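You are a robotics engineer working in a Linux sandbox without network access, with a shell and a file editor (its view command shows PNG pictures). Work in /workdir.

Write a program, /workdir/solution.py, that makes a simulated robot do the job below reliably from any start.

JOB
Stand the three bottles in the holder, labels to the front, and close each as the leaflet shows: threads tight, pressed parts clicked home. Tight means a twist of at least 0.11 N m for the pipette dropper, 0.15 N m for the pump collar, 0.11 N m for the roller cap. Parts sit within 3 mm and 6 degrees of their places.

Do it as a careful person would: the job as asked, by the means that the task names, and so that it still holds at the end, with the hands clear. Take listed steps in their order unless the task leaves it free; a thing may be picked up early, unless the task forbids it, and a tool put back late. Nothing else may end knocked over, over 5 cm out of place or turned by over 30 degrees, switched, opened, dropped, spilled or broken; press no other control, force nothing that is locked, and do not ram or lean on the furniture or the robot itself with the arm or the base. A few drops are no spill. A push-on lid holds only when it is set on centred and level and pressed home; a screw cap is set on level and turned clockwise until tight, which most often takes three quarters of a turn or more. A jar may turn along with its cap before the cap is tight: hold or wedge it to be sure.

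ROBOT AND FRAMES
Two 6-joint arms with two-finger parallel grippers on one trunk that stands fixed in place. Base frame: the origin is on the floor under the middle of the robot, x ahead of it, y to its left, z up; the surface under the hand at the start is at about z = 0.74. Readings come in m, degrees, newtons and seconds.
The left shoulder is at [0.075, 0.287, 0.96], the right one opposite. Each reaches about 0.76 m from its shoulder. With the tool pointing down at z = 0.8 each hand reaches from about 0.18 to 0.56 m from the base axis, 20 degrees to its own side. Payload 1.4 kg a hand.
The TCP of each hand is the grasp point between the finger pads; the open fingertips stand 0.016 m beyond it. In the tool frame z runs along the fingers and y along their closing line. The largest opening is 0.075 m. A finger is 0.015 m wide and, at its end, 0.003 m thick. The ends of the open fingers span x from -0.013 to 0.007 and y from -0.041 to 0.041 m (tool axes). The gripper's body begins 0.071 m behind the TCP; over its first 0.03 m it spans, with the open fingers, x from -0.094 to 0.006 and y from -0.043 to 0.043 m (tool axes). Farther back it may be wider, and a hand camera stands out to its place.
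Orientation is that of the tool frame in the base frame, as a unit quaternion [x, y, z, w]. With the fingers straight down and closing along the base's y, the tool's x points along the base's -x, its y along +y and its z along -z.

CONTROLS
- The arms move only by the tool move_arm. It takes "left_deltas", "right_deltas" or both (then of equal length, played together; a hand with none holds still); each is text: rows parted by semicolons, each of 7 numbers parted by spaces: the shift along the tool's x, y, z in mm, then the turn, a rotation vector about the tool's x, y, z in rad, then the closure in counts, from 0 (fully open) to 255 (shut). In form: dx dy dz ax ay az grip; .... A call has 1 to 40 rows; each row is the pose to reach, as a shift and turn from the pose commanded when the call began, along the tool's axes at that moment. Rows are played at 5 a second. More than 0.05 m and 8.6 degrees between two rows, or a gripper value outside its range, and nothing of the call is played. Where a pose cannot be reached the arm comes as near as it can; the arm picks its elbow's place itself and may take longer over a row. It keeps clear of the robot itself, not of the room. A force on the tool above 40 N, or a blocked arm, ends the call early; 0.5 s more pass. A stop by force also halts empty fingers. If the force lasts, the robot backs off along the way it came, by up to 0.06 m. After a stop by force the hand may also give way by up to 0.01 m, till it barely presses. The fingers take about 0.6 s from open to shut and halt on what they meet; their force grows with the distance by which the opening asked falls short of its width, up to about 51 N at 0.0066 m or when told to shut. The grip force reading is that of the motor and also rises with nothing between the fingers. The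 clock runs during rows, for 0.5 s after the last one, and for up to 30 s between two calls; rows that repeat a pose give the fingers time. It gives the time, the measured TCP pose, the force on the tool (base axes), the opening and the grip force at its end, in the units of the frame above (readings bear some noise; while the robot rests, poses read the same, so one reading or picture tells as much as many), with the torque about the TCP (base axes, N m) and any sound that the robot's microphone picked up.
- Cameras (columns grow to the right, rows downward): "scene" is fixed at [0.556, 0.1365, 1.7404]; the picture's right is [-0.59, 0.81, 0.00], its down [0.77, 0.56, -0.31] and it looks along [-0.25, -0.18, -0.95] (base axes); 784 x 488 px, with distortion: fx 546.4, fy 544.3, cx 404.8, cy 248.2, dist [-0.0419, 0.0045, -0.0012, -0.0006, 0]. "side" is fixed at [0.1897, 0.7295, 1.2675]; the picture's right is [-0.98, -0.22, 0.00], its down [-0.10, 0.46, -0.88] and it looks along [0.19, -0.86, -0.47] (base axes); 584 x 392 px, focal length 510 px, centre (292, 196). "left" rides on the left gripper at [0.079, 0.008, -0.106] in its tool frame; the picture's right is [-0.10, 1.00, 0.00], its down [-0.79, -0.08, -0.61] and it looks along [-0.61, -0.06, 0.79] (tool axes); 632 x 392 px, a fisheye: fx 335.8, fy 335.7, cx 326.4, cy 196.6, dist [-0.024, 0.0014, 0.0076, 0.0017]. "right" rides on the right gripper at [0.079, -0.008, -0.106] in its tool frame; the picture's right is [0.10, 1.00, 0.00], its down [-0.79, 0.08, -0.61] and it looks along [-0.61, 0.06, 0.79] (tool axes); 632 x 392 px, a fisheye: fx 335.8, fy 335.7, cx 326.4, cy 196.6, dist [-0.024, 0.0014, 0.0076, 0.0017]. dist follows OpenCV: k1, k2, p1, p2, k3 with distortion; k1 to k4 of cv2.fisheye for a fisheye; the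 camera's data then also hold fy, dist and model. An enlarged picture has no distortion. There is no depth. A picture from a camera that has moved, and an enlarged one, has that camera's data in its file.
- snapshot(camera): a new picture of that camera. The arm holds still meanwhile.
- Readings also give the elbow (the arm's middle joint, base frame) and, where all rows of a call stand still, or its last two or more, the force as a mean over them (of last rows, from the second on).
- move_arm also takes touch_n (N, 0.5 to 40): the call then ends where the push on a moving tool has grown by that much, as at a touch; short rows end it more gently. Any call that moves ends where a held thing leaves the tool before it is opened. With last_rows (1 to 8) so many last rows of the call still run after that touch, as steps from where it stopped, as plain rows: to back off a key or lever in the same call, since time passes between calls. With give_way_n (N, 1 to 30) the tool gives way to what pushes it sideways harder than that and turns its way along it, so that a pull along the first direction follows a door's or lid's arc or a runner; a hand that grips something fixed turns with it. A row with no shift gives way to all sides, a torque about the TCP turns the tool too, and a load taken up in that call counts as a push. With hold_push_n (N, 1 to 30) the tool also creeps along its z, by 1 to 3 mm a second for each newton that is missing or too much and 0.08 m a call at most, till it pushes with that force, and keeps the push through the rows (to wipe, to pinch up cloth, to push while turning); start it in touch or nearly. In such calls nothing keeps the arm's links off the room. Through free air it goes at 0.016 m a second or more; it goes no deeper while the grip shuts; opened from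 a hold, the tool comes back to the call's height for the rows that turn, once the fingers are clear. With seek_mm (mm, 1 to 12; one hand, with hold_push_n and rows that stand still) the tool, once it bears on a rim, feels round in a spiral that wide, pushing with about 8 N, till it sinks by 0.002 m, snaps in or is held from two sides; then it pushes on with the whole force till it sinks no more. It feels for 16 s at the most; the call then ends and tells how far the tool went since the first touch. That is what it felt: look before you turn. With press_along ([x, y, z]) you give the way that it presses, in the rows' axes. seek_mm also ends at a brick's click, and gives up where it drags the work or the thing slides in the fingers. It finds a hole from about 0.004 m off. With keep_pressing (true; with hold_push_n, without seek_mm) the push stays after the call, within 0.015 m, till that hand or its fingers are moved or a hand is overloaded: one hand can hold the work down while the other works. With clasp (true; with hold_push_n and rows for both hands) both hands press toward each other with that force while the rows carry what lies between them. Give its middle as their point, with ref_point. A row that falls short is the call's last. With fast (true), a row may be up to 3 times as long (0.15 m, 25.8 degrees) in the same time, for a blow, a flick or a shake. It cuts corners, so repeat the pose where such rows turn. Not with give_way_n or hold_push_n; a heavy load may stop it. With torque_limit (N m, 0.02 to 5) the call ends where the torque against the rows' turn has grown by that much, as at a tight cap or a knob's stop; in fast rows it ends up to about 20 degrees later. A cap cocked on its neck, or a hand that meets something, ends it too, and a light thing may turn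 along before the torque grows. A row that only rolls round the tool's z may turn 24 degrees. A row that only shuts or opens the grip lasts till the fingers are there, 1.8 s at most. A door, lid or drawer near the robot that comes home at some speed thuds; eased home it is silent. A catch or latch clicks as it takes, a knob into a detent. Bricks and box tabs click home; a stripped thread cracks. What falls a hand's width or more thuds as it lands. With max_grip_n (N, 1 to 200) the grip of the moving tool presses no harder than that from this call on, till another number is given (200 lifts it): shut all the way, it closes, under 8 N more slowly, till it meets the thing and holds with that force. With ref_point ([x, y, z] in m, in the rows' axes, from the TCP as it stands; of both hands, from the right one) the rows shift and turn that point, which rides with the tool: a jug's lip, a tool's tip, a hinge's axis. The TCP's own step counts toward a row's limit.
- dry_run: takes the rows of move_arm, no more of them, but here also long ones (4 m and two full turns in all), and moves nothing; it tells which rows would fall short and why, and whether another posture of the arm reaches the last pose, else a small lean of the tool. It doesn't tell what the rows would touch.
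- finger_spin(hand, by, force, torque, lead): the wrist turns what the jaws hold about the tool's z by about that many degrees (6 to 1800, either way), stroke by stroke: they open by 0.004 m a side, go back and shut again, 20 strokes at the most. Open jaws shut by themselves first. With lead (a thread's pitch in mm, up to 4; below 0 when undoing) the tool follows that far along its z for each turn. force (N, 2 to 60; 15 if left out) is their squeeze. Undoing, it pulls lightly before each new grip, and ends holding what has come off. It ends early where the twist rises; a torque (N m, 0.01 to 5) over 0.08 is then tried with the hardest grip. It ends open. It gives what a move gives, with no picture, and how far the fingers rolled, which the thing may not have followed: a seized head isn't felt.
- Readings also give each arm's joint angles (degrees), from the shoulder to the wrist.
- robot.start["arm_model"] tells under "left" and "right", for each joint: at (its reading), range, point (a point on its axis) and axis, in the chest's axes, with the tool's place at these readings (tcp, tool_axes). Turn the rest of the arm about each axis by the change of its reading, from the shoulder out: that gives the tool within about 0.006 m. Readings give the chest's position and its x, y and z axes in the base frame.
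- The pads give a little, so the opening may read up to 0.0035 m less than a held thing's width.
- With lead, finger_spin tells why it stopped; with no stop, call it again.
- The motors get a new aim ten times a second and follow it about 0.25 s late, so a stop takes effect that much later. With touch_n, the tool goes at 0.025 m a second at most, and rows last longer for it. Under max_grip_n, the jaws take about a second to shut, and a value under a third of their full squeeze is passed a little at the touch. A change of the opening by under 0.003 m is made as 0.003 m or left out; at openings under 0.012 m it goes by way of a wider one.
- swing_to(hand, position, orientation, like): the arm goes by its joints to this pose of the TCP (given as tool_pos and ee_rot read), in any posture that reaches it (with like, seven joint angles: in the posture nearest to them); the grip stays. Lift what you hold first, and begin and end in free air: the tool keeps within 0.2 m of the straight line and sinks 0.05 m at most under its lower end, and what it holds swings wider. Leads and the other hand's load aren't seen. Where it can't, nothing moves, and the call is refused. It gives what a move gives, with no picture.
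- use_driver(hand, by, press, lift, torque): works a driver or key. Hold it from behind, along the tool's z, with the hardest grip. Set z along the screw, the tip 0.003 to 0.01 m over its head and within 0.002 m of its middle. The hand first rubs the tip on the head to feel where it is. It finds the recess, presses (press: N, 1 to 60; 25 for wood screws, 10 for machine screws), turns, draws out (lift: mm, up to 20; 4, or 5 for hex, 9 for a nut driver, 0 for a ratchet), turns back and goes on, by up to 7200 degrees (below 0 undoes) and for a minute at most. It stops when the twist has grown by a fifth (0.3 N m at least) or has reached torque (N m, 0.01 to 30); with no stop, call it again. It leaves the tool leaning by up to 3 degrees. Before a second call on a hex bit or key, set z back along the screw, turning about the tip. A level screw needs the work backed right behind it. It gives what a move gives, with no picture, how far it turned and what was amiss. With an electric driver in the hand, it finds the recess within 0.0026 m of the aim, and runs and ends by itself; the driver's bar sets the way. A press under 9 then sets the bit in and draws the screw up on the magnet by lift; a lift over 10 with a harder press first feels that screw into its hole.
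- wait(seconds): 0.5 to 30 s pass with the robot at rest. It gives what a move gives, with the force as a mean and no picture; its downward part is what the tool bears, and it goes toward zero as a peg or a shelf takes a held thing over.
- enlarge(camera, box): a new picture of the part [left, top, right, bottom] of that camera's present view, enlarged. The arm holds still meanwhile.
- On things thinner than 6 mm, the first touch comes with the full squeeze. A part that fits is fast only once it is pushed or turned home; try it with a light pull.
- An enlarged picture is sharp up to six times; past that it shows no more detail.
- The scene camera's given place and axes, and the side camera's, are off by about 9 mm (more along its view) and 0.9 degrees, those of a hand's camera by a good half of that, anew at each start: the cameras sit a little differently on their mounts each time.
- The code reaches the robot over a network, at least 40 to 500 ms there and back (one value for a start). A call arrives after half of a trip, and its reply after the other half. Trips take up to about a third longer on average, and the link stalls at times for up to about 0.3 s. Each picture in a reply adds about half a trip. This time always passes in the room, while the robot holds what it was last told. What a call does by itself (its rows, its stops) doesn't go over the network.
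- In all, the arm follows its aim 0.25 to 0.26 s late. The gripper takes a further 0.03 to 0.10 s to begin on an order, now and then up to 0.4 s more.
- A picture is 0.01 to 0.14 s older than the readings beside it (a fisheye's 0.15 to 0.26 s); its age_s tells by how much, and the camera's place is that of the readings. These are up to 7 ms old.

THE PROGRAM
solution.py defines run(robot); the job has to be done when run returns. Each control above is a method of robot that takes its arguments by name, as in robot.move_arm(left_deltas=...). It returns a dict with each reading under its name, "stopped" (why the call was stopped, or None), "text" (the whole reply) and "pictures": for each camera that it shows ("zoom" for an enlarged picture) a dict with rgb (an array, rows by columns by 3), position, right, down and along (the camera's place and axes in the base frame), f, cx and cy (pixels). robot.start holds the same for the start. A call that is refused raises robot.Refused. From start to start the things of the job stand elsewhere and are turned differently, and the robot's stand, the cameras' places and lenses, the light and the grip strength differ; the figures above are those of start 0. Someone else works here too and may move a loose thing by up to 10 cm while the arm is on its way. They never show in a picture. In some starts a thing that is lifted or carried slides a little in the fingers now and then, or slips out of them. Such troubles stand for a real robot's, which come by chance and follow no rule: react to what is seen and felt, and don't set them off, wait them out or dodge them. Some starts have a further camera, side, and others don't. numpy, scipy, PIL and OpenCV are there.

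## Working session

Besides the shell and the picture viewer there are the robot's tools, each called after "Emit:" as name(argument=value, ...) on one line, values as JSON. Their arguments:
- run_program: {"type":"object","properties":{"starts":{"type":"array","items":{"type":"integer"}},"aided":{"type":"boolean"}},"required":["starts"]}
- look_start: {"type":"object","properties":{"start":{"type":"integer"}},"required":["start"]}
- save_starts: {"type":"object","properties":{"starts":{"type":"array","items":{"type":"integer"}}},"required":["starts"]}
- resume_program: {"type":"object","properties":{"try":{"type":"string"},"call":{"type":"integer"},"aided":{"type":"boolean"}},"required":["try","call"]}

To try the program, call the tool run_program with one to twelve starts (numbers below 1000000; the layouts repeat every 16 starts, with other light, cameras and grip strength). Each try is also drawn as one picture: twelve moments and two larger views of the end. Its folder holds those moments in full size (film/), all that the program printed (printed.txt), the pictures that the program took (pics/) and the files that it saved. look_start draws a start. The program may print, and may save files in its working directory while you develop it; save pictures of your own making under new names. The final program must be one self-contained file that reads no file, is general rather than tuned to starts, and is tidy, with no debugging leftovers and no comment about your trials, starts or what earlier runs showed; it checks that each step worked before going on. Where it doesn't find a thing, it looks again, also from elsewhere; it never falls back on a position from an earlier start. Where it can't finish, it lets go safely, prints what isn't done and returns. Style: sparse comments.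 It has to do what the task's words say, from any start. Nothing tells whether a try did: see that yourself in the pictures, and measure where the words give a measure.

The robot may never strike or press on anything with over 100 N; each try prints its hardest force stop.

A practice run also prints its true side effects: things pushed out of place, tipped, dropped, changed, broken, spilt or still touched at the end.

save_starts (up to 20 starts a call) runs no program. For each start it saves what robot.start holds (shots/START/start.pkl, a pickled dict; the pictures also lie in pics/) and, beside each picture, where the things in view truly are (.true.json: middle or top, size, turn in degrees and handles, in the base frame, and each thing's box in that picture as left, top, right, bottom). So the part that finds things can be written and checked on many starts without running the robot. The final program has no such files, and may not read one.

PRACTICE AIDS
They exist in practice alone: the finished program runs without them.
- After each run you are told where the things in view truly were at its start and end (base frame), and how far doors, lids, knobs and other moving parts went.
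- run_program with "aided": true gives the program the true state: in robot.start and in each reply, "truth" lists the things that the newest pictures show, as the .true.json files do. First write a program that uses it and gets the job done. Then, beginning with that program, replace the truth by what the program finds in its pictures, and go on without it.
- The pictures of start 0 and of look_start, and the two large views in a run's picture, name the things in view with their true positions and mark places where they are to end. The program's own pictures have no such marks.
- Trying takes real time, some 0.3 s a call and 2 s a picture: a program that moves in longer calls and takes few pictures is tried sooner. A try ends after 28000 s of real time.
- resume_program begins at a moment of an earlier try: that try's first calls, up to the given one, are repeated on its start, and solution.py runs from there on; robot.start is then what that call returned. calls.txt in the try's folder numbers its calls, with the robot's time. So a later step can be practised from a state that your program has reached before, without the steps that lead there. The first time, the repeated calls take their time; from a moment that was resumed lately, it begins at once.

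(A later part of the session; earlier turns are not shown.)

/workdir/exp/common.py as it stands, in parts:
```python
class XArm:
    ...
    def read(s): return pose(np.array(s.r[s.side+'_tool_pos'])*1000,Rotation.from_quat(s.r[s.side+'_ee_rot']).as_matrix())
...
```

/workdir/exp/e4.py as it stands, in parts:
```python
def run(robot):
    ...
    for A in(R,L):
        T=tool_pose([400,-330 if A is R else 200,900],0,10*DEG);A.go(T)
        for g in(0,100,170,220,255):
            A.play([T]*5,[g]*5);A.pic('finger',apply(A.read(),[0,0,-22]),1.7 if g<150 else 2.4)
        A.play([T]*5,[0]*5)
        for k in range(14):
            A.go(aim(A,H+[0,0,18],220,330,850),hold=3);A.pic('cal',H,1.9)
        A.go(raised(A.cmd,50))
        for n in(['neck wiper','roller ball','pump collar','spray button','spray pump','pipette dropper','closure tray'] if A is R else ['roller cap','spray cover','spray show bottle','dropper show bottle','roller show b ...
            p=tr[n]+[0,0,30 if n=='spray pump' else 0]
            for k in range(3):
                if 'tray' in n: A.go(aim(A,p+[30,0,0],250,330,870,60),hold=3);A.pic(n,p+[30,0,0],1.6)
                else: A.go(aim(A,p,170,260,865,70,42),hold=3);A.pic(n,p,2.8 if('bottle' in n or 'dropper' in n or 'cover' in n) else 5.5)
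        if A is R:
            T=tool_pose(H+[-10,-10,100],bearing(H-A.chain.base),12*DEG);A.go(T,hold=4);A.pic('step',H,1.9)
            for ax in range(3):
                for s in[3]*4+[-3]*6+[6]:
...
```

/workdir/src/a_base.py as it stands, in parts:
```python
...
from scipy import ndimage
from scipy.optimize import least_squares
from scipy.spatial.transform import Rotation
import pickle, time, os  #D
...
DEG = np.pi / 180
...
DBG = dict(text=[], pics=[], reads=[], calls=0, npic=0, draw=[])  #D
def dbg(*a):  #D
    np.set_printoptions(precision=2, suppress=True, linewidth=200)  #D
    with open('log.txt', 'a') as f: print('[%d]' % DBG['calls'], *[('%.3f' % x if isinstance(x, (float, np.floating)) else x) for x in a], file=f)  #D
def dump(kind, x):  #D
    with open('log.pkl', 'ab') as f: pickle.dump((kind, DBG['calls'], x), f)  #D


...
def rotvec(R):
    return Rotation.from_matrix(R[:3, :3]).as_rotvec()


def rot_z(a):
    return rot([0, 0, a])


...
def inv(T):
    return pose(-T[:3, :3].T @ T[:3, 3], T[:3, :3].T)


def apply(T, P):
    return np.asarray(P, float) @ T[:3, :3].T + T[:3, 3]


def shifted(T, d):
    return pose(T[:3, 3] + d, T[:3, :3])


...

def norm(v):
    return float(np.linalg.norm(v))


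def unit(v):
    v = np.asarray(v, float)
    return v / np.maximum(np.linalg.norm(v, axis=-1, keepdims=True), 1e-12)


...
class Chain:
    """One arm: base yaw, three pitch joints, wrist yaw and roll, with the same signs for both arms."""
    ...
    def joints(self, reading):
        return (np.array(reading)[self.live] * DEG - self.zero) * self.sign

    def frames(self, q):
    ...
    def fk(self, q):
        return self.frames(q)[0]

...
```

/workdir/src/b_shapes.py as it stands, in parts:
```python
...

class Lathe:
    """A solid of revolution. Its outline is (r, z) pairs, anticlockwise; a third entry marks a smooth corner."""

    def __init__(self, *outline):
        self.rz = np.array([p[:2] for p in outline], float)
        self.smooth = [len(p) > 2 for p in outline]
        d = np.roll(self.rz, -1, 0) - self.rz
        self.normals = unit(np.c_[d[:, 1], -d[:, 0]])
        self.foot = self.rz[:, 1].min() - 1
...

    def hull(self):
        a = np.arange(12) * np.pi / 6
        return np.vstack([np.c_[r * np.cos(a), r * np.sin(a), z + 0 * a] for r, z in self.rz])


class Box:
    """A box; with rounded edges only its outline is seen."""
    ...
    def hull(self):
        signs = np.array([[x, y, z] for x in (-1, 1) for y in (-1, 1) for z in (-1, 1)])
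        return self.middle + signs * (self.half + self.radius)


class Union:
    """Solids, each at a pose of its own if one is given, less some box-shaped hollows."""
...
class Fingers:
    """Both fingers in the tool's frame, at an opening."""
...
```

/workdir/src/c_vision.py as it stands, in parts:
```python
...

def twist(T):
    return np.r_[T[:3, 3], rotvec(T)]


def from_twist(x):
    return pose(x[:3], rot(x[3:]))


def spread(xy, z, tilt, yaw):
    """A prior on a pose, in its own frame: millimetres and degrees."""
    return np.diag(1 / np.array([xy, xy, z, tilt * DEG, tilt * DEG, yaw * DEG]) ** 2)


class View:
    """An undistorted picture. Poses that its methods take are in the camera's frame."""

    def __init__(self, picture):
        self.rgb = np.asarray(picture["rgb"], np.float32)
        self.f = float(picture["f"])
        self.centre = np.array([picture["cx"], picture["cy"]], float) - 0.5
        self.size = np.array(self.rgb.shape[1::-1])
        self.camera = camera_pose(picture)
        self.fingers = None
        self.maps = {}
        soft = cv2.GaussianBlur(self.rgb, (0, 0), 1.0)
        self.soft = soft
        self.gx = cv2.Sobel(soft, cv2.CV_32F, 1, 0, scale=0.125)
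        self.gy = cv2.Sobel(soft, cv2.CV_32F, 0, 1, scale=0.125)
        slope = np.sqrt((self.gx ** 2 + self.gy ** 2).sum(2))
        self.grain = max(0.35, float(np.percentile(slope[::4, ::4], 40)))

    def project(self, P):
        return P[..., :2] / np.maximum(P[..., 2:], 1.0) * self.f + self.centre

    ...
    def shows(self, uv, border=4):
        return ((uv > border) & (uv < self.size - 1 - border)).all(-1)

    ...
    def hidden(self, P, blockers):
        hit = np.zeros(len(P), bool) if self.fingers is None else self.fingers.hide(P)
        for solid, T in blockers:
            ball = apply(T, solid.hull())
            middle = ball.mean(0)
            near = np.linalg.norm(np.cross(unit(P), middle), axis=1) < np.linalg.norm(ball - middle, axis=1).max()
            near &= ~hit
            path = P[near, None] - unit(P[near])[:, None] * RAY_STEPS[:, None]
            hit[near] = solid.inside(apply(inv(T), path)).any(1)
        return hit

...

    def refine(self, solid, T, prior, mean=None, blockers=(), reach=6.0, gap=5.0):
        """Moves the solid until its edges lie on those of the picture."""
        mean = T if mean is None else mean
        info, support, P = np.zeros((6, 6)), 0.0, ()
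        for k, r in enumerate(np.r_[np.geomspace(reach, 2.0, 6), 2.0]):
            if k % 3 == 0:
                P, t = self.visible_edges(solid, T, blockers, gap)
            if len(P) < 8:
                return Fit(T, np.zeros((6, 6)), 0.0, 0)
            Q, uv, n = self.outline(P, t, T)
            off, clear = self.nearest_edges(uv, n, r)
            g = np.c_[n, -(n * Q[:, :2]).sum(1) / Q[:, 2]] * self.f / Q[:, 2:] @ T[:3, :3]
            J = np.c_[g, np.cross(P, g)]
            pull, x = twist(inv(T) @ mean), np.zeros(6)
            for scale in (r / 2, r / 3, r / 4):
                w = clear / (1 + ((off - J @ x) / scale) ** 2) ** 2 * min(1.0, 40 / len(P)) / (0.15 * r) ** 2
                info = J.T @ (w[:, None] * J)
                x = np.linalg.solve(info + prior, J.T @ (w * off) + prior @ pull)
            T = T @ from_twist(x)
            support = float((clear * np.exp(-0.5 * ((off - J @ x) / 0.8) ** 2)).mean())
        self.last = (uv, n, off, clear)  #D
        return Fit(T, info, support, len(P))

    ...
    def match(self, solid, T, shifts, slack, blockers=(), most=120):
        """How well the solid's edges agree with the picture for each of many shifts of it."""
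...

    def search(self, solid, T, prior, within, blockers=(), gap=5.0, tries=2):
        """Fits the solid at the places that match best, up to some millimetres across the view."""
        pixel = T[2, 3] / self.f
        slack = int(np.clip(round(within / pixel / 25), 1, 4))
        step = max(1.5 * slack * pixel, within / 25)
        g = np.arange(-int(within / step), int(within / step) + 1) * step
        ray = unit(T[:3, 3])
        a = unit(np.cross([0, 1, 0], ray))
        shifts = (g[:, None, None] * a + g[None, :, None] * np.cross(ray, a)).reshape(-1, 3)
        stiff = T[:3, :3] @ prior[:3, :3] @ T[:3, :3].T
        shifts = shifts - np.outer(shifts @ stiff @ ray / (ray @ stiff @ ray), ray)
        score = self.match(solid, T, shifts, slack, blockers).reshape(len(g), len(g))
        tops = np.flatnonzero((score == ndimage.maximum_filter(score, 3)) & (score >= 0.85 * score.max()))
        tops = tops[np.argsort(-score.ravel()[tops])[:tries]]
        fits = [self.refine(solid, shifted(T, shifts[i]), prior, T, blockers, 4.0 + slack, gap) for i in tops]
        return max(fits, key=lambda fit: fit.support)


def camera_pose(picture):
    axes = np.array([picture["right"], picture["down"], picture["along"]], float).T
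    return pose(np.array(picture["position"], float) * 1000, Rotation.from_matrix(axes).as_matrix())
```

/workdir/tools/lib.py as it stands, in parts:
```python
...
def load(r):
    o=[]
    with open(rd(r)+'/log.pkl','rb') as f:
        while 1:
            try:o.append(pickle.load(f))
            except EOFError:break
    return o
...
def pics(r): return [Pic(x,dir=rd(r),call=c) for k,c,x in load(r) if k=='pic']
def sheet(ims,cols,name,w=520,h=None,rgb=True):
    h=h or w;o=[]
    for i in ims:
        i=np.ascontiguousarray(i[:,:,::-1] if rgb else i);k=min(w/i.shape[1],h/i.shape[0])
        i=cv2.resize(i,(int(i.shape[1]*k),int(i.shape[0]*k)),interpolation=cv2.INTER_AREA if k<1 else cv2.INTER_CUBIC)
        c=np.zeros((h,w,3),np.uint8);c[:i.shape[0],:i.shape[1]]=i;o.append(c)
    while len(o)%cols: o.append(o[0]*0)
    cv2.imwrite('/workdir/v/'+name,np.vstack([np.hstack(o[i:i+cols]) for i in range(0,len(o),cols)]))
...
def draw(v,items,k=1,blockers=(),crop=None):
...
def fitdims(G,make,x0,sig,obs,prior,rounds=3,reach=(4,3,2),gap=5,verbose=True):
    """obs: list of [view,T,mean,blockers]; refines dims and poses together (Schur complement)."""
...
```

View /workdir/v/a.jpg

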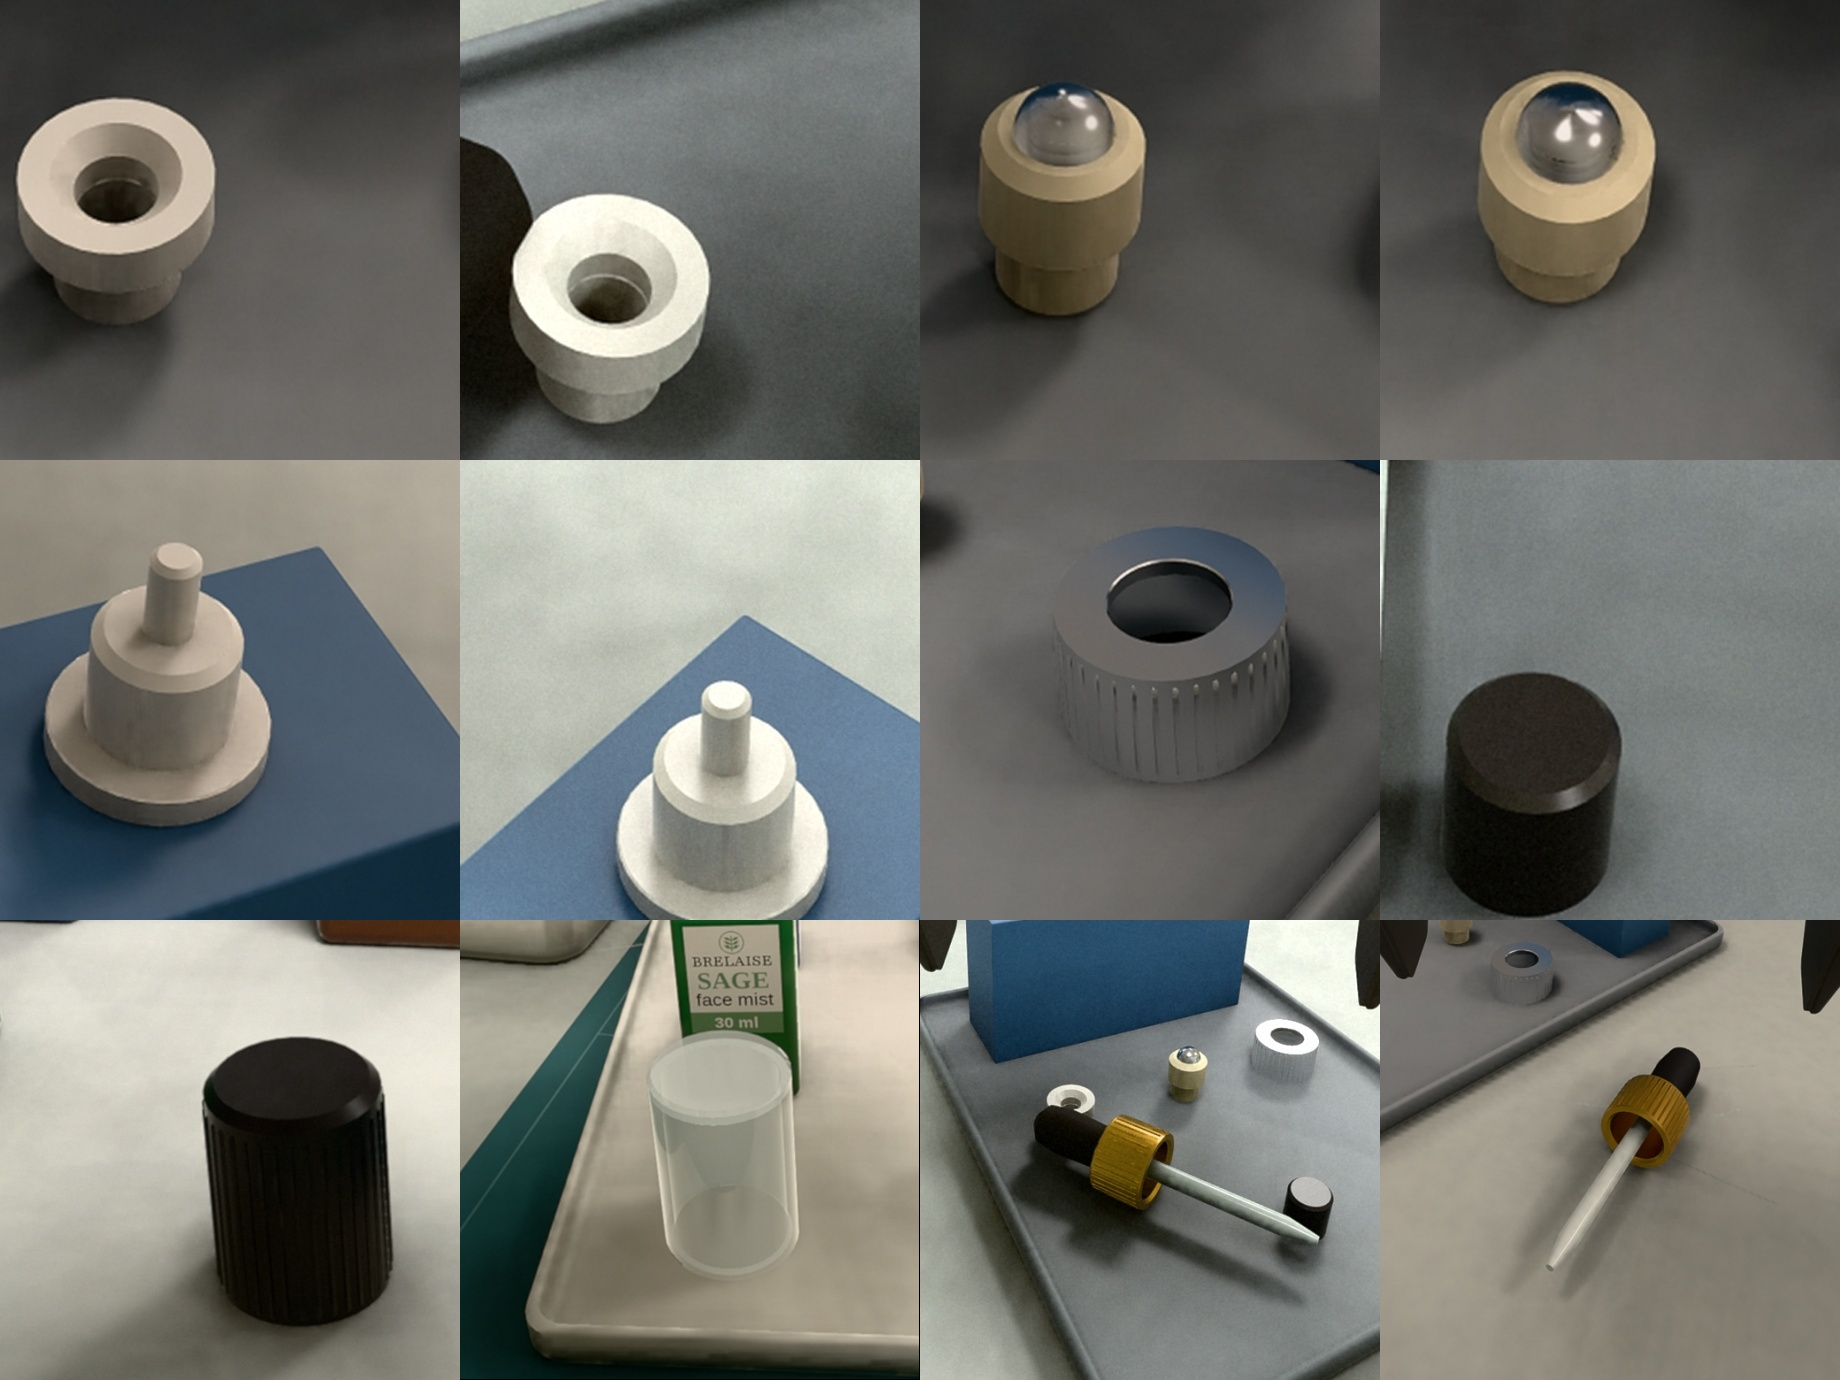

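View /workdir/v/b.jpg

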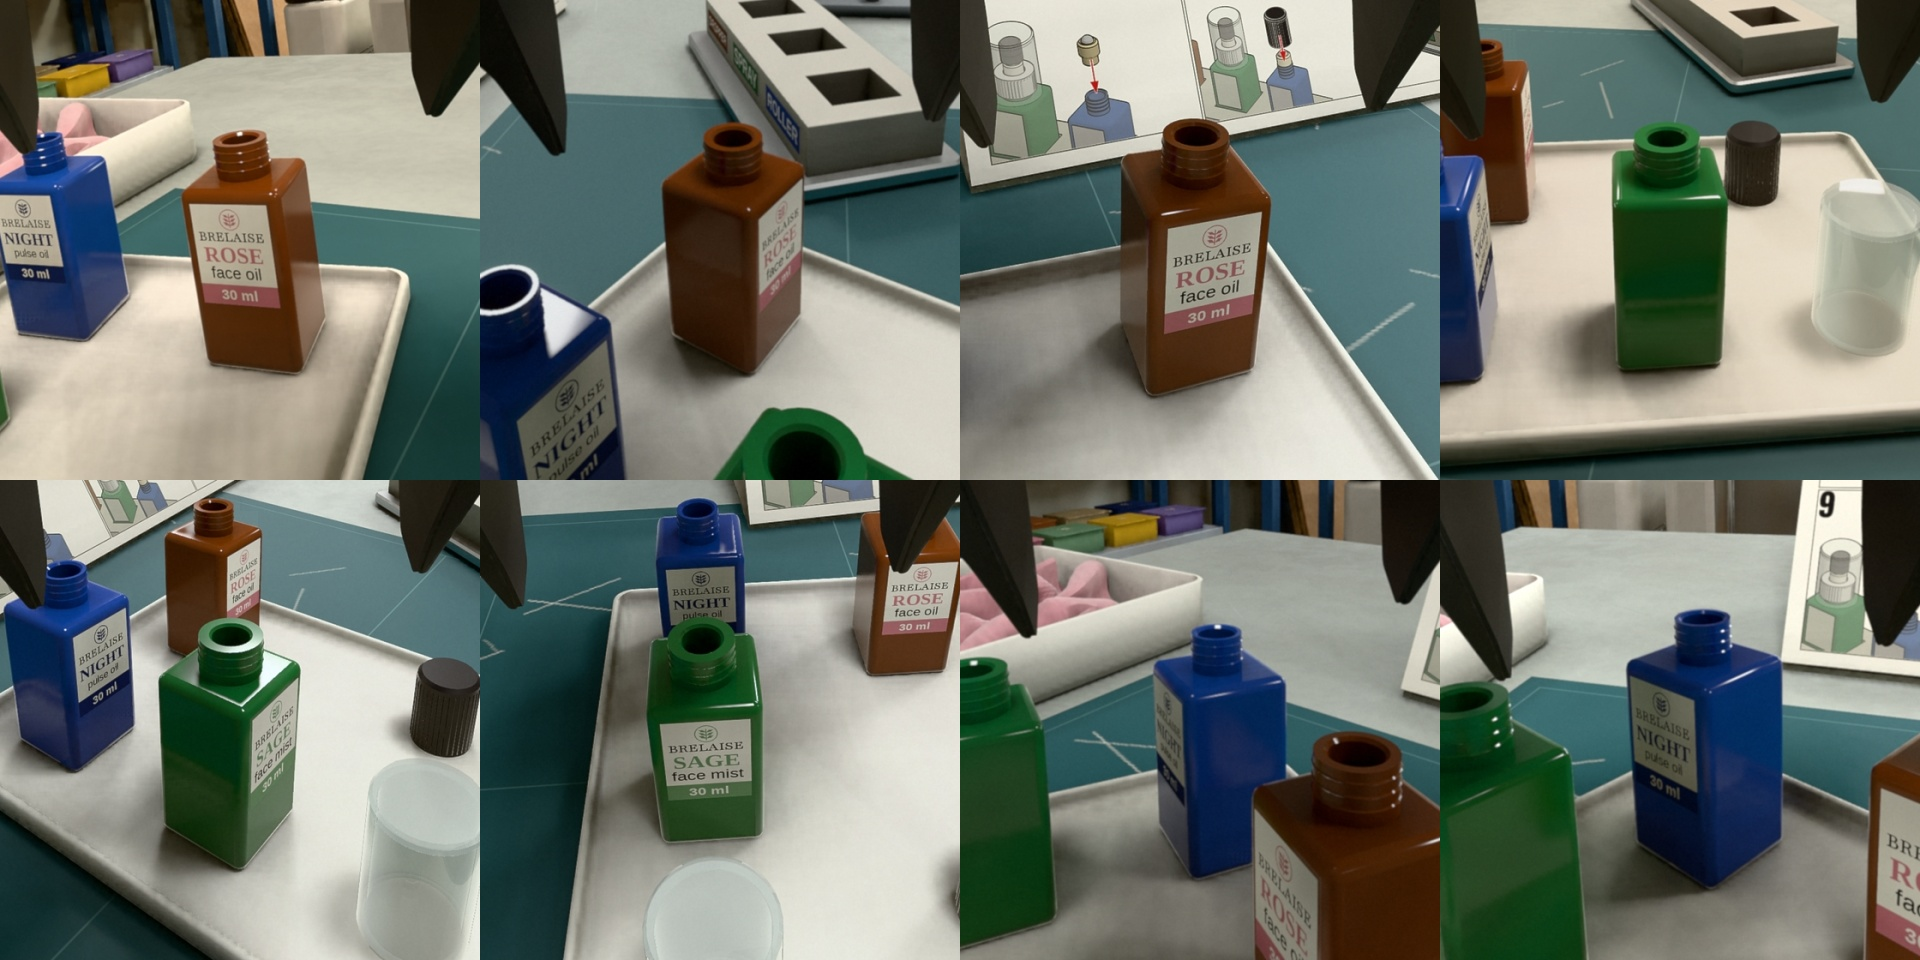

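```bash
cd /workdir; cat > src/d_belief.py <<'E'
# ---------------------------------------------------------------- keeping track

def adjoint(T):
    A = np.zeros((6, 6))
    A[:3, :3] = A[3:, 3:] = T[:3, :3]
    A[:3, 3:] = np.cross(T[:3, 3], T[:3, :3].T).T
    return A


def doubt(xy, z, tilt, yaw):
    """The covariance of a pose in its own frame, from millimetres and degrees."""
    return np.diag(np.array([xy, xy, z, tilt * DEG, tilt * DEG, yaw * DEG]) ** 2)


class Belief:
    """One Kalman filter over the poses of the arms, their cameras and the things."""

    def __init__(self):
        self.frames = []
        self.cov = np.zeros((0, 0))
        self.room = Frame(self, None, np.eye(4), np.zeros((6, 6)))

    def add(self, frame, cov):
        self.frames.append(frame)
        self.cov = block_diag(self.cov, cov)
        return slice(len(self.cov) - len(cov), len(self.cov))

    def relative(self, a, b):
        """The pose of b in a, its derivative by the state, and its covariance."""
        T = b.pose()
        H = adjoint(inv(T)) @ (b.jacobian() - a.jacobian())
        return inv(a.pose()) @ T, H, H @ self.cov @ H.T

    def update(self, H, info, pull):
        gain = self.cov @ H.T @ np.linalg.inv(np.eye(len(H)) + info @ H @ self.cov @ H.T)
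        self.cov = self.cov - gain @ info @ H @ self.cov
        self.cov = (self.cov + self.cov.T) / 2
        step = gain @ pull
        for frame in self.frames:
            frame.correct(step[frame.at])

    def assume(self, H, residual, sigma):
        info = np.diag(1 / np.square(sigma))
        self.update(H, info, info @ residual)


class Frame:
    """An uncertain pose that rides on a parent."""

    def __init__(self, belief, parent, local, cov):
        self.belief, self.parent, self.local = belief, parent, local
        self.at = belief.add(self, cov)

    def pose(self):
        return self.local if self.parent is None else self.parent.pose() @ self.local

    def place(self):
        return self.pose()[:3, 3]

    def jacobian(self):
        J = np.zeros((6, len(self.belief.cov))) if self.parent is None else self.parent.jacobian()
        J[:, self.at] += adjoint(self.pose())
        return J

    def correct(self, step):
        self.local = self.local @ from_twist(step)

    def loosen(self, cov):
        self.belief.cov[self.at, self.at] += cov

    def put(self, parent, local, cov):
        self.parent, self.local = parent, local
        self.belief.cov[self.at] = self.belief.cov[:, self.at] = 0
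        self.loosen(cov)

    def attach(self, parent):
        """Changes the parent and keeps all that is known."""
        self.local, H, _ = self.belief.relative(parent, self)
        self.parent = parent
        A = np.eye(len(self.belief.cov))
        A[self.at] = H
        self.belief.cov = A @ self.belief.cov @ A.T


class Joints(Frame):
    """An arm's end. Each joint is read off by a lasting error and by one that wanders as the arm moves."""

    LASTING = np.array([1.2, 1.2, 1.2, 2.0, 2.0, 2.0]) * DEG
    WANDERING = np.array([0.13, 0.12, 0.12, 0.3, 0.45, 0.3]) * DEG

    def __init__(self, belief, chain, q):
        self.chain, self.q, self.errors = chain, q, np.zeros(12)
        self.foot = Frame(belief, belief.room, pose(chain.base), doubt(2, 3, 0.3, 0.3))
        super().__init__(belief, self.foot, None, np.diag(np.r_[self.LASTING, self.WANDERING] ** 2))

    def origin(self):
        return self.foot.pose() @ pose(-self.chain.base)

    def offsets(self):
        return self.errors[:6] + self.errors[6:]

    def pose(self):
        return self.origin() @ self.chain.fk(self.q + self.offsets())

    def jacobian(self):
        _, points, axes = self.chain.frames(self.q + self.offsets())
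        J = self.foot.jacobian()
        J[:, self.at] = np.tile(adjoint(self.origin()) @ np.c_[np.cross(points, axes), axes].T, 2)
        return J

    def correct(self, step):
        self.errors = self.errors + step

    def moved_to(self, q, jolt=0.0):
        keep = np.exp(-norm(q - self.q) / 0.7 - jolt)
        loose, cov = slice(self.at.start + 6, self.at.stop), self.belief.cov
        cov[loose] *= keep
        cov[:, loose] *= keep
        cov[loose, loose] += np.diag((1 - keep ** 2) * self.WANDERING ** 2)
        self.errors[6:] *= keep
        self.q = q


def measure(view, camera, frame, solid, blockers=(), least=0.5, gap=4.0):
    """Looks for the solid where the frame is thought to be and, if it is there, corrects the belief."""
    belief = frame.belief
    T, H, cov = belief.relative(camera, frame)
    middle = solid.hull().mean(0)
    if T[2, 3] < 30 or not view.shows(view.project(apply(T, middle)), -80):
        return None
    prior = np.linalg.inv(cov + doubt(0.1, 0.1, 0.1, 0.1))
    ray = unit(apply(T, middle)) @ T[:3, :3]
    to_middle = adjoint(pose(-middle))
    across = np.cross(np.eye(3), ray) @ to_middle[:3]
    within = 3.5 * np.sqrt(np.linalg.eigvalsh(across @ cov @ across.T).max()) + 2.0
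    fit = view.search(solid, T, prior / 2, within, blockers, gap, tries=3)
    x = twist(inv(T) @ fit.T)
    size = np.ptp(solid.hull(), axis=0).max()
    pixel = norm(T[:3, 3]) / view.f
    floor = doubt(0.2 * pixel, 0.2 * pixel, *[np.hypot(0.5 * pixel / size / DEG, 0.08)] * 2)
    floor[:3, :3] += np.outer(ray, ray) * (norm(T[:3, 3]) * (0.4 * pixel / size + 0.0008)) ** 2
    soften = np.linalg.inv(np.eye(6) + fit.info @ np.linalg.solve(to_middle, np.linalg.solve(to_middle, floor).T))
    info, pull = soften @ fit.info, soften @ (fit.info + prior / 2) @ x
    step = np.linalg.solve(prior + info, pull)
    fit.surprise = float(np.sqrt(step @ prior @ step))
    fit.good = fit.support >= least and fit.count >= 15 and fit.surprise < 7
    dbg('  fit', getattr(frame, 'name', 'fingers'), 'ok' if fit.good else 'NO', 'sup %.2f n %d surprise %.1f within %.1f' % (fit.support, fit.count, fit.surprise, within), np.r_[step[:3], step[3:] / DEG])  #D
    DBG['draw'].append((solid, fit.T, fit.good))  #D
    if not fit.good:
        return None
    belief.update(H, info, pull)
    return fit
E
python3 - <<'E'
import re
p='/workdir/src/a_base.py';s=open(p).read()
s=s.replace("from scipy.optimize import least_squares\n","from scipy.linalg import block_diag\n")
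open(p,'w').write(s)
p='/workdir/src/c_vision.py';s=open(p).read()
a=s.index("def spread(");b=s.index("class View")
s=s[:a]+s[b:]
s=s.replace("        self.fingers = None\n","").replace("hit = np.zeros(len(P), bool) if self.fingers is None else self.fingers.hide(P)","hit = np.zeros(len(P), bool)")
open(p,'w').write(s)
E
python3 - <<'E'
import pickle,numpy as np
np.set_printoptions(precision=2,suppress=True,linewidth=200)
m=pickle.load(open('/workdir/exp/mount6.pkl','rb'))
for x in m: print(np.linalg.inv(x)[:3,3] if isinstance(x,np.ndarray) else x)
import sys;sys.path.insert(0,'/workdir')
from tools.lib import *
P=pics('6.13');print({k:v for k,v in P[7].items() if k not in('r','truth')})
E
```

```text
[  82.97   -9.01 -109.14]
[  78.87    4.95 -105.82]
[  77.23  -11.19 -100.94]
[  82.63   12.51 -110.19]
[ 76.7   -8.52 -91.79]
[  74.28    7.71 -101.02]
{'tag': 'cal', 'side': 'right', 'n': 8, 'read': array([[ -0.92,  -0.29,   0.28, 373.3 ],
       [ -0.24,   0.95,   0.19, -92.2 ],
       [ -0.32,   0.11,  -0.94, 893.7 ],
       [  0.  ,   0.  ,   0.  ,   1.  ]]), 'cmd': array([[ -0.91,  -0.3 ,   0.28, 373.55],
       [ -0.25,   0.95,   0.21, -91.28],
       [ -0.33,   0.12,  -0.94, 901.39],
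       [  0.  ,   0.  ,   0.  ,   1.  ]]), 'position': array([ 0.27, -0.14,  0.97]), 'right': array([-0.38,  0.92,  0.08]), 'down': array([0.53, 0.15, 0.84]), 'along': array([ 0.76,  0.36, -0.54]), 'f': 497.6, 'cx': 310.8, 'cy': 495.4, 'age_s': 0.168, 'dir': '/workdir/runs/006_start13', 'call': 20}
```

```bash
cd /workdir; python3 - <<'E'
p='/workdir/src/c_vision.py';s=open(p).read()
a=s.index("    def search(");b=s.index("def camera_pose")
s=s[:a]+'''    def search(self, solid, T, cov, blockers=(), tries=3):
        """Fits the solid at the places that match best among those that the covariance allows."""
        middle, radius = bounds(solid)
        centre = apply(T, middle)
        ray, pixel = unit(centre), centre[2] / self.f
        side = unit(np.cross([0, 1, 0], ray))
        axes = np.array([side, np.cross(ray, side), ray])
        A = axes @ T[:3, :3] @ adjoint(pose(-middle))[:3]
        S = A @ cov @ A.T
        slope = np.linalg.solve(S[:2, :2], S[:2, 2])
        within = 3.5 * np.sqrt(np.diag(S)[:2]) + 2.0
        slack = int(np.clip(round(within.max() / pixel / 25), 1, 4))
        step = max(1.5 * slack * pixel, within.max() / 30)
        deep = step * norm(centre) / radius
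        grid = np.stack(np.meshgrid(*(np.arange(-int(w / s), int(w / s) + 1) * s for w, s in (
            (within[0], step), (within[1], step), (3 * np.sqrt(S[2, 2] - slope @ S[:2, 2]), deep)))), -1)
        grid[..., 2] += grid[..., :2] @ slope
        shifts = grid.reshape(-1, 3) @ axes
        score = self.match(solid, T, shifts, slack, blockers).reshape(grid.shape[:3])
        tops = np.flatnonzero((score == ndimage.maximum_filter(score, 3)) & (score >= 0.85 * score.max()))
        tops = tops[np.argsort(-score.ravel()[tops])[:tries]]
        prior = np.linalg.inv(2 * cov)
        fits = [self.refine(solid, shifted(T, shifts[i]), prior, T, blockers, 4.0 + slack) for i in tops]
        return max(fits, key=lambda fit: fit.support)


'''+s[b:]
s=s.replace("reach=6.0, gap=5.0):","reach=6.0, gap=4.0):")
s=s.replace('''            ball = apply(T, solid.hull())
            middle = ball.mean(0)
            near = np.linalg.norm(np.cross(unit(P), middle), axis=1) < np.linalg.norm(ball - middle, axis=1).max()
            near &= ~hit
''','''            middle, radius = bounds(solid)
            near = (np.linalg.norm(np.cross(unit(P), apply(T, middle)), axis=1) < radius) & ~hit
''')
a=s.index("def twist(");b=s.index("class View")
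tw=s[a:b];s=s[:a]+s[b:]
open(p,'w').write(s)
p='/workdir/src/d_belief.py';s=open(p).read()
a=s.index("def adjoint(");b=s.index("def doubt(")
adj=s[a:b];s=s[:a]+s[b:]
a=s.index("def measure(")
s=s[:a]+'''def measure(view, camera, frame, solid, blockers=(), least=0.5):
    """Looks for the solid where the frame is thought to be and, if it is there, corrects the belief."""
    belief = frame.belief
    T, H, cov = belief.relative(camera, frame)
    cov = cov + doubt(0.1, 0.1, 0.1, 0.1)
    middle, radius = bounds(solid)
    centre = apply(T, middle)
    if centre[2] < 30 or not view.shows(view.project(centre), -radius * view.f / centre[2] / 2):
        return None
    fit = view.search(solid, T, cov, blockers)
    ray, pixel = unit(centre) @ T[:3, :3], centre[2] / view.f
    floor = doubt(0.2 * pixel, 0.2 * pixel, *[np.hypot(0.25 * pixel / radius / DEG, 0.08)] * 2)
    floor[:3, :3] += np.outer(ray, ray) * (norm(centre) * (0.25 * pixel / radius + 0.0008)) ** 2
    A, prior = adjoint(pose(middle)), np.linalg.inv(cov)
    soften = np.linalg.inv(np.eye(6) + fit.info @ A @ floor @ A.T)
    info, pull = soften @ fit.info, soften @ (fit.info + prior / 2) @ twist(inv(T) @ fit.T)
    step = np.linalg.solve(prior + info, pull)
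    surprise = np.sqrt(step @ prior @ step)
    good = fit.support >= least and fit.count >= 15 and surprise < 7
    dbg('  fit', getattr(frame, 'name', 'fingers'), 'ok' if good else 'NO', 'sup %.2f n %d surprise %.1f' % (fit.support, fit.count, surprise), np.r_[step[:3], step[3:] / DEG])  #D
    DBG['draw'].append((solid, fit.T, good, blockers))  #D
    if not good:
        return None
    belief.update(H, info, pull)
    return fit
'''
open(p,'w').write(s)
p='/workdir/src/a_base.py';s=open(p).read()
s=s.replace("def norm(v):",tw+adj+"def norm(v):")
open(p,'w').write(s)
p='/workdir/src/b_shapes.py';s=open(p).read()
s=s.replace("class Lathe:",'''def bounds(solid):
    """The middle and the radius of a ball round the solid."""
    hull = solid.hull()
    middle = (hull.min(0) + hull.max(0)) / 2
    return middle, float(np.linalg.norm(hull - middle, axis=1).max())


class Lathe:''')
s=s.replace('''    def hull(self):
        return Box([-94, -60, -70], [6, 60, 16]).hull()''','''    def hull(self):
        return Box([-46, -self.width / 2 - 24, -50], [6, self.width / 2 + 24, 16]).hull()''')
open(p,'w').write(s)
E
cat > exp/off6.py <<'E'
import sys; sys.path.insert(0,'/workdir')
from tools.lib import *
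src('a','b','c','d',g=globals())
import time
LOG=[]
def dbg(*a): LOG.append(' '.join(str(x) for x in a))
HOLDER=Union(Box([-99.45,-36.45,9.95],[99.45,32.45,36]),hollows=[Box([x-17.95,-17.95,12.9],[x+17.95,17.95,36]) for x in(-65,0,65)])
def readq(c,r,side):
    q=c.joints(r[side+'_joint angles']);J=c.jacobian(q);T=c.fk(q);R=pose(np.array(r[side+'_tool_pos'])*1000,Rotation.from_quat(r[side+'_ee_rot']).as_matrix())
    e=np.r_[R[:3,3]-T[:3,3],rotvec(R[:3,:3]@T[:3,:3].T)];W=np.diag(1/np.array([.07]*3+[.0008]*3)**2)
    return q+np.linalg.solve(J.T@W@J+np.eye(6)/(.035*DEG)**2,J.T@W@e)
def truthpose(t):
    c=np.array(t['centre'])*1000
    return pose([c[0],c[1],t['foot_top_z'][0]*1000],rot_z(t['yaw']*DEG))
class Off:
    def __init__(s,st):
        s.P=pics('6.%d'%st);S=pickle.load(open(f'/workdir/shots/{st}/start.pkl','rb'));s.B=B=Belief();s.J={};s.cam={};s.tool={}
        for side in('left','right'):
            c=Chain(S['arm_model'][side],np.array([0,0,.96]));p=[p for p in s.P if p['side']==side][0]
            s.J[side]=Joints(B,c,readq(c,p['r'],side));s.tool[side]=Frame(B,s.J[side],np.eye(4),doubt(1,2,.3,.3))
            s.cam[side]=Frame(B,s.tool[side],inv(p['read'])@camera_pose(p),doubt(4,6,.7,.7))
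        s.tr={t['name']:t for p in s.P for t in p['r']['truth']}
        s.holder=Frame(B,B.room,truthpose(s.tr['capping holder'])@pose([0,2,0]),doubt(.4,.05,.02,.4));s.holder.name='holder'
    def step(s,p):
        side=p['side'];s.J[side].moved_to(readq(s.J[side].chain,p['r'],side));v=View(p);cam=s.cam[side]
        F=Fingers(p['r'][side+'_width']*1000);bl=[(F,inv(cam.local))]
        if p['tag']=='finger': measure(v,cam,s.tool[side],F,least=.6)
        elif p['tag'] in('cal','step'): measure(v,cam,s.holder,HOLDER,bl,least=.6)
        return v,bl
if __name__=='__main__':
  for st in(13,1,6):
    o=Off(st);t=time.time()
    for p in o.P:
        if p['tag'] in('finger','cal') : LOG.clear();o.step(p);print(p['n'],p['side'][0],*LOG) if st==13 or 'NO' in LOG[0] else 0
    for k in o.J: print(st,k,o.J[k].errors[:6]/DEG,o.J[k].foot.local[:3,3],twist(o.tool[k].local)[:3],o.cam[k].local[:3,3])
    print(time.time()-t)
    pickle.dump((o.B,o.J,o.cam,o.tool),open('/workdir/exp/B%d.pkl'%st,'wb'))
E
python3 exp/off6.py
```

```text
1 r   fit fingers ok sup 0.93 n 160 surprise 1.2 [-3.4   2.42  3.22 -0.29  0.3  -0.25]
2 r   fit fingers ok sup 0.96 n 160 surprise 0.5 [-0.05 -0.05  0.02 -0.03  0.02 -0.03]
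3 r   fit fingers ok sup 0.91 n 250 surprise 0.8 [ 0.   -0.05  0.06 -0.02  0.06 -0.03]
4 r   fit fingers ok sup 0.83 n 241 surprise 0.6 [ 0.01 -0.03  0.02 -0.01  0.06 -0.03]
5 r   fit fingers NO sup 0.41 n 222 surprise 8.4 [-0.03 -0.86  0.02 -0.1   0.17 -0.06]
6 r   fit holder ok sup 0.88 n 571 surprise 1.7 [-3.98 13.51 -1.53  1.89 -0.5   0.92]
7 r   fit holder ok sup 0.84 n 553 surprise 2.2 [ 3.11  2.31  3.91  0.39  0.   -0.  ]
8 r   fit holder ok sup 0.81 n 622 surprise 1.9 [ 3.21  2.29  1.27  0.44 -0.05 -0.47]
9 r   fit holder ok sup 0.86 n 590 surprise 0.8 [ 0.17  1.6   0.88  0.17 -0.03 -0.01]
10 r   fit holder ok sup 0.89 n 550 surprise 1.3 [ 1.07 -1.32 -0.87 -0.07  0.03 -0.19]
11 r   fit holder ok sup 0.75 n 618 surprise 1.3 [ 0.91 -1.33  0.19 -0.21  0.1  -0.13]
12 r   fit holder ok sup 0.85 n 610 surprise 0.7 [ 0.93  0.84  0.06  0.12 -0.1  -0.17]
13 r   fit holder ok sup 0.87 n 624 surprise 1.7 [-2.58  0.63 -0.44 -0.01  0.18  0.16]
14 r   fit holder ok sup 0.88 n 595 surprise 1.2 [-0.41 -1.94 -1.29 -0.22  0.05  0.03]
15 r   fit holder ok sup 0.79 n 598 surprise 1.6 [-1.45 -2.24  0.61 -0.36  0.01  0.21]
16 r   fit holder ok sup 0.78 n 548 surprise 1.5 [ 0.04 -0.18  1.03  0.02  0.07 -0.21]
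17 r   fit holder ok sup 0.81 n 619 surprise 1.3 [-0.69  3.28  1.33  0.43  0.06  0.14]
18 r   fit holder ok sup 0.91 n 662 surprise 1.4 [ 0.23 -1.64 -0.24 -0.12  0.19 -0.17]
19 r   fit holder ok sup 0.86 n 618 surprise 0.7 [ 0.39  1.14  0.19  0.15 -0.12  0.02]
75 l   fit fingers ok sup 0.95 n 165 surprise 1.0 [-0.06  2.35 -1.38  0.21 -0.32 -0.47]
76 l   fit fingers ok sup 0.86 n 168 surprise 0.4 [-0.05  0.01  0.    0.03  0.01  0.01]
77 l   fit fingers ok sup 0.80 n 262 surprise 0.7 [ 0.03 -0.    0.03  0.03  0.06  0.04]
78 l   fit fingers ok sup 0.80 n 262 surprise 0.7 [ 0.01  0.04  0.01 -0.02  0.05  0.04]
79 l   fit fingers NO sup 0.47 n 254 surprise 8.8 [ 0.02  0.89  0.01  0.13  0.14 -0.05]
80 l   fit holder ok sup 0.85 n 572 surprise 1.0 [ 2.83  5.42 -3.07  0.21  0.15  1.32]
81 l   fit holder ok sup 0.74 n 563 surprise 0.6 [-0.63 -1.29 -0.39 -0.21  0.19  0.12]
82 l   fit holder ok sup 0.77 n 562 surprise 1.3 [-0.91  0.33  1.43  0.04  0.21  0.06]
83 l   fit holder ok sup 0.82 n 761 surprise 1.1 [ 0.59 -2.56  1.56 -0.27 -0.15 -0.04]
84 l   fit holder ok sup 0.86 n 561 surprise 0.6 [ 0.63  1.09  0.18  0.18 -0.08 -0.1 ]
85 l   fit holder ok sup 0.83 n 671 surprise 0.8 [-1.42  1.15  0.36  0.16  0.18 -0.02]
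86 l   fit holder ok sup 0.78 n 712 surprise 2.2 [ 0.95  1.72  1.98 -0.08 -0.1   0.32]
87 l   fit holder ok sup 0.80 n 585 surprise 1.5 [ 1.04 -1.21 -0.67 -0.16 -0.01 -0.01]
88 l   fit holder ok sup 0.88 n 589 surprise 0.5 [ 0.68 -0.44  0.14 -0.   -0.07  0.  ]
89 l   fit holder ok sup 0.77 n 533 surprise 1.5 [-0.45 -0.91 -1.57 -0.14  0.18 -0.01]
90 l   fit holder ok sup 0.78 n 533 surprise 1.6 [-1.01 -3.26 -0.31 -0.23  0.06 -0.27]
91 l   fit holder ok sup 0.86 n 600 surprise 0.5 [ 0.12 -0.69  0.09 -0.   -0.03 -0.11]
92 l   fit holder ok sup 0.76 n 561 surprise 0.2 [-0.13  0.19 -0.08  0.01  0.03 -0.  ]
93 l   fit holder ok sup 0.79 n 577 surprise 0.9 [-0.36 -0.69 -0.58 -0.14  0.08  0.05]
13 left [-0.29 -0.04  0.1  -0.56 -0.41 -0.97] [ 57.8  302.2  920.07] [ 0.72  0.14 -2.1 ] [  78.97    5.   -105.93]
13 right [-0.52  0.14  0.38  1.34 -0.22 -0.31] [  62.29 -299.55  921.2 ] [ 1.26 -0.32 -1.89] [  83.1    -9.1  -109.24]
5.925734996795654
5 r   fit fingers NO sup 0.50 n 200 surprise 9.2 [-0.01 -0.93  0.04 -0.11  0.21 -0.14]
79 l   fit fingers NO sup 0.49 n 184 surprise 7.9 [ 0.11 -0.79 -0.1  -0.12  0.18 -0.15]
1 left [-0.29 -0.12  0.43 -0.08  1.6   0.11] [ 59.78 299.83 919.14] [ 0.42  0.03 -1.44] [  82.63   12.56 -110.22]
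1 right [ 0.    0.47 -0.78  2.02 -1.48 -2.39] [  63.23 -298.93  918.8 ] [ 0.6  -0.43 -1.62] [  77.29  -11.29 -101.34]
5.858909606933594
5 r   fit fingers NO sup 0.45 n 214 surprise 8.0 [ 0.08  0.8  -0.07  0.17  0.11  0.13]
79 l   fit fingers NO sup 0.37 n 235 surprise 8.6 [-0.76 -0.02 -0.39 -0.09  0.36  0.01]
6 left [ 0.37 -0.05  0.54  1.53  0.31  1.64] [ 62.07 298.5  920.03] [ 0.89 -0.07 -2.2 ] [  74.33    7.74 -101.24]
6 right [ 0.56 -0.82  1.03 -2.85  0.18  2.16] [  51.58 -302.46  919.06] [ 0.73 -0.15 -3.37] [ 76.73  -8.55 -91.9 ]
6.8358776569366455
```

```bash
cd /workdir; cat > exp/dims6.py <<'E'
from off6 import *
M={}
M['neck wiper']=(lambda x:Lathe((x[0],0),(x[1]-.7,0),(x[1],x[7]),(x[1],x[2]),(x[3],x[2]),(x[3],x[4]),(x[5],x[4]),(x[0],x[6])),[3.6,5.8,8,8.4,13,5.5,11,1],[.5,.5,1,.3,.3,.5,1,.5])
def dome(r,z,a0):
    return [(r*np.cos(a),z+r*np.sin(a),1) for a in np.linspace(a0,np.pi/2,7)[1:-1]]+[(0,z+r)]
M['roller ball']=(lambda x:Lathe((0,0),(x[0]-.7,0),(x[0],1),(x[0],x[1]),(x[2],x[1]),(x[2],x[3]),(x[4],x[5]),(x[6],x[5]),*dome(x[6]+.1,x[7]-x[6]-.1,.15)),[5.8,8,7.5,16.5,6.2,18,4.4,22],[.5,1,.3,1,.5,1,.4,.5])
M['pump collar']=(lambda x:Lathe((x[4],0),(x[0],0),(x[0],x[1]),(x[2],x[1]),(x[2],x[3]),(x[4],x[3])),[13,14,7,12,10.5],[.3,.4,.4,.6,.1])
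M['spray button']=(lambda x:Lathe((0,0),(x[0],0),(x[0],x[1]),(x[2],x[3]),(0,x[3])),[7,13,6,14],[.3,.5,.4,.4])
M['roller cap']=(lambda x:Lathe((0,0),(x[0],0),(x[0],x[1]),(x[2],x[3]),(0,x[3])),[12,29.5,10.5,31],[.3,.6,.5,.4])
M['spray cover']=(lambda x:Lathe((0,0),(x[0],0),(x[0],x[1]),(0,x[1])),[16.5,47],[.3,.4])
M['spray pump']=(lambda x:Lathe((0,0),(x[0],0),(x[0],x[1]),(x[2],x[1]),(x[2],x[3]),(x[4],x[5]),(x[6],x[5]),(x[6],x[7]-.5),(x[6]-.5,x[7]),(0,x[7])),[10,2.5,6.5,12,5.5,13,2.1,21],[.3,.5,.4,1,.5,1,.3,.6])
def bottle(x):
    h=x[0];return Union(Box([-h,-h,0],[h,h,x[1]],x[2]),Lathe((x[5],x[1]-1),(x[3],x[1]-1),(x[3],x[4]),(x[5],x[4])),Box([-x[6],-h-.15,x[7]],[x[6],-h-.15,x[8]]))
for n,r in(('dropper',9),('spray',10),('roller',8)): M[n+' show bottle']=(bottle,[17,63,2,r,74,6,14,28,57],[.3,1,.6,.6,.4,.4,1,2,2])
O={}
for st in(13,1,6):
    o=Off(st);o.B,o.J,o.cam,o.tool=pickle.load(open('/workdir/exp/B%d.pkl'%st,'rb'));f=Frame(o.B,o.B.room,np.eye(4),doubt(1,1,1,1))
    for p in o.P:
        for n in M:
            if p['tag']!=n and not('bottle' in n and 'bottle' in p['tag']): continue
            t=[t for t in p['r']['truth'] if t['name']==n]
            if not t or t[0]['tilt']>2: continue
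            T=truthpose(t[0]);T[2,3]=808 if n=='spray pump' else 744
            v,bl=o.step(p);f.put(o.B.room,T,doubt(.4,.05,.1,.5));Tc,H,cov=o.B.relative(o.cam[p['side']],f)
            if Tc[2,3]<50 or not v.shows(v.project(apply(Tc,[0,0,30.])),0): continue
            for m in M:
                if m!=n and 'bottle' in m and('bottle' in n or n in('spray cover','roller cap')):
                    for u in p['r']['truth']:
                        if u['name']==m: bl=bl+[(M[m][0](M[m][1]),inv(o.cam[p['side']].pose())@truthpose(u))]
            O.setdefault(n,[]).append([v,Tc,Tc,bl,np.linalg.inv(cov),cov])
ims=[];X={}
for n,(mk,x0,sig) in M.items():
    if sys.argv[1:] and not any(a in n for a in sys.argv[1:]): continue
    x=x0
    for rep in range(2):
        obs=[]
        for o in O[n]:
            fit=o[0].search(mk(x),o[2],o[5],o[3]);o[1]=fit.T
            if fit.support>.25: obs.append(o)
        if rep: print(n,len(obs),'of',len(O[n]))
        x=fitdims(globals(),mk,x,sig,obs,None,reach=(6,4,2) if rep==0 else(3,2,2),gap=4,verbose=rep)
    X[n]=x;print('   mean shift z',np.mean([(inv(o[2])@o[1])[2,3] for o in obs]))
    for o in obs[1::4][:2]: ims.append(draw(o[0],[(mk(x),o[1])],2,o[3],30)[::-1,::-1])
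sheet(ims,5,'a.jpg',390)
E
cd exp; time python3 dims6.py
```

```text
bash:  1625 Killed                     python3 dims6.py

real	0m58.377s
user	0m18.810s
sys	0m18.254s
```

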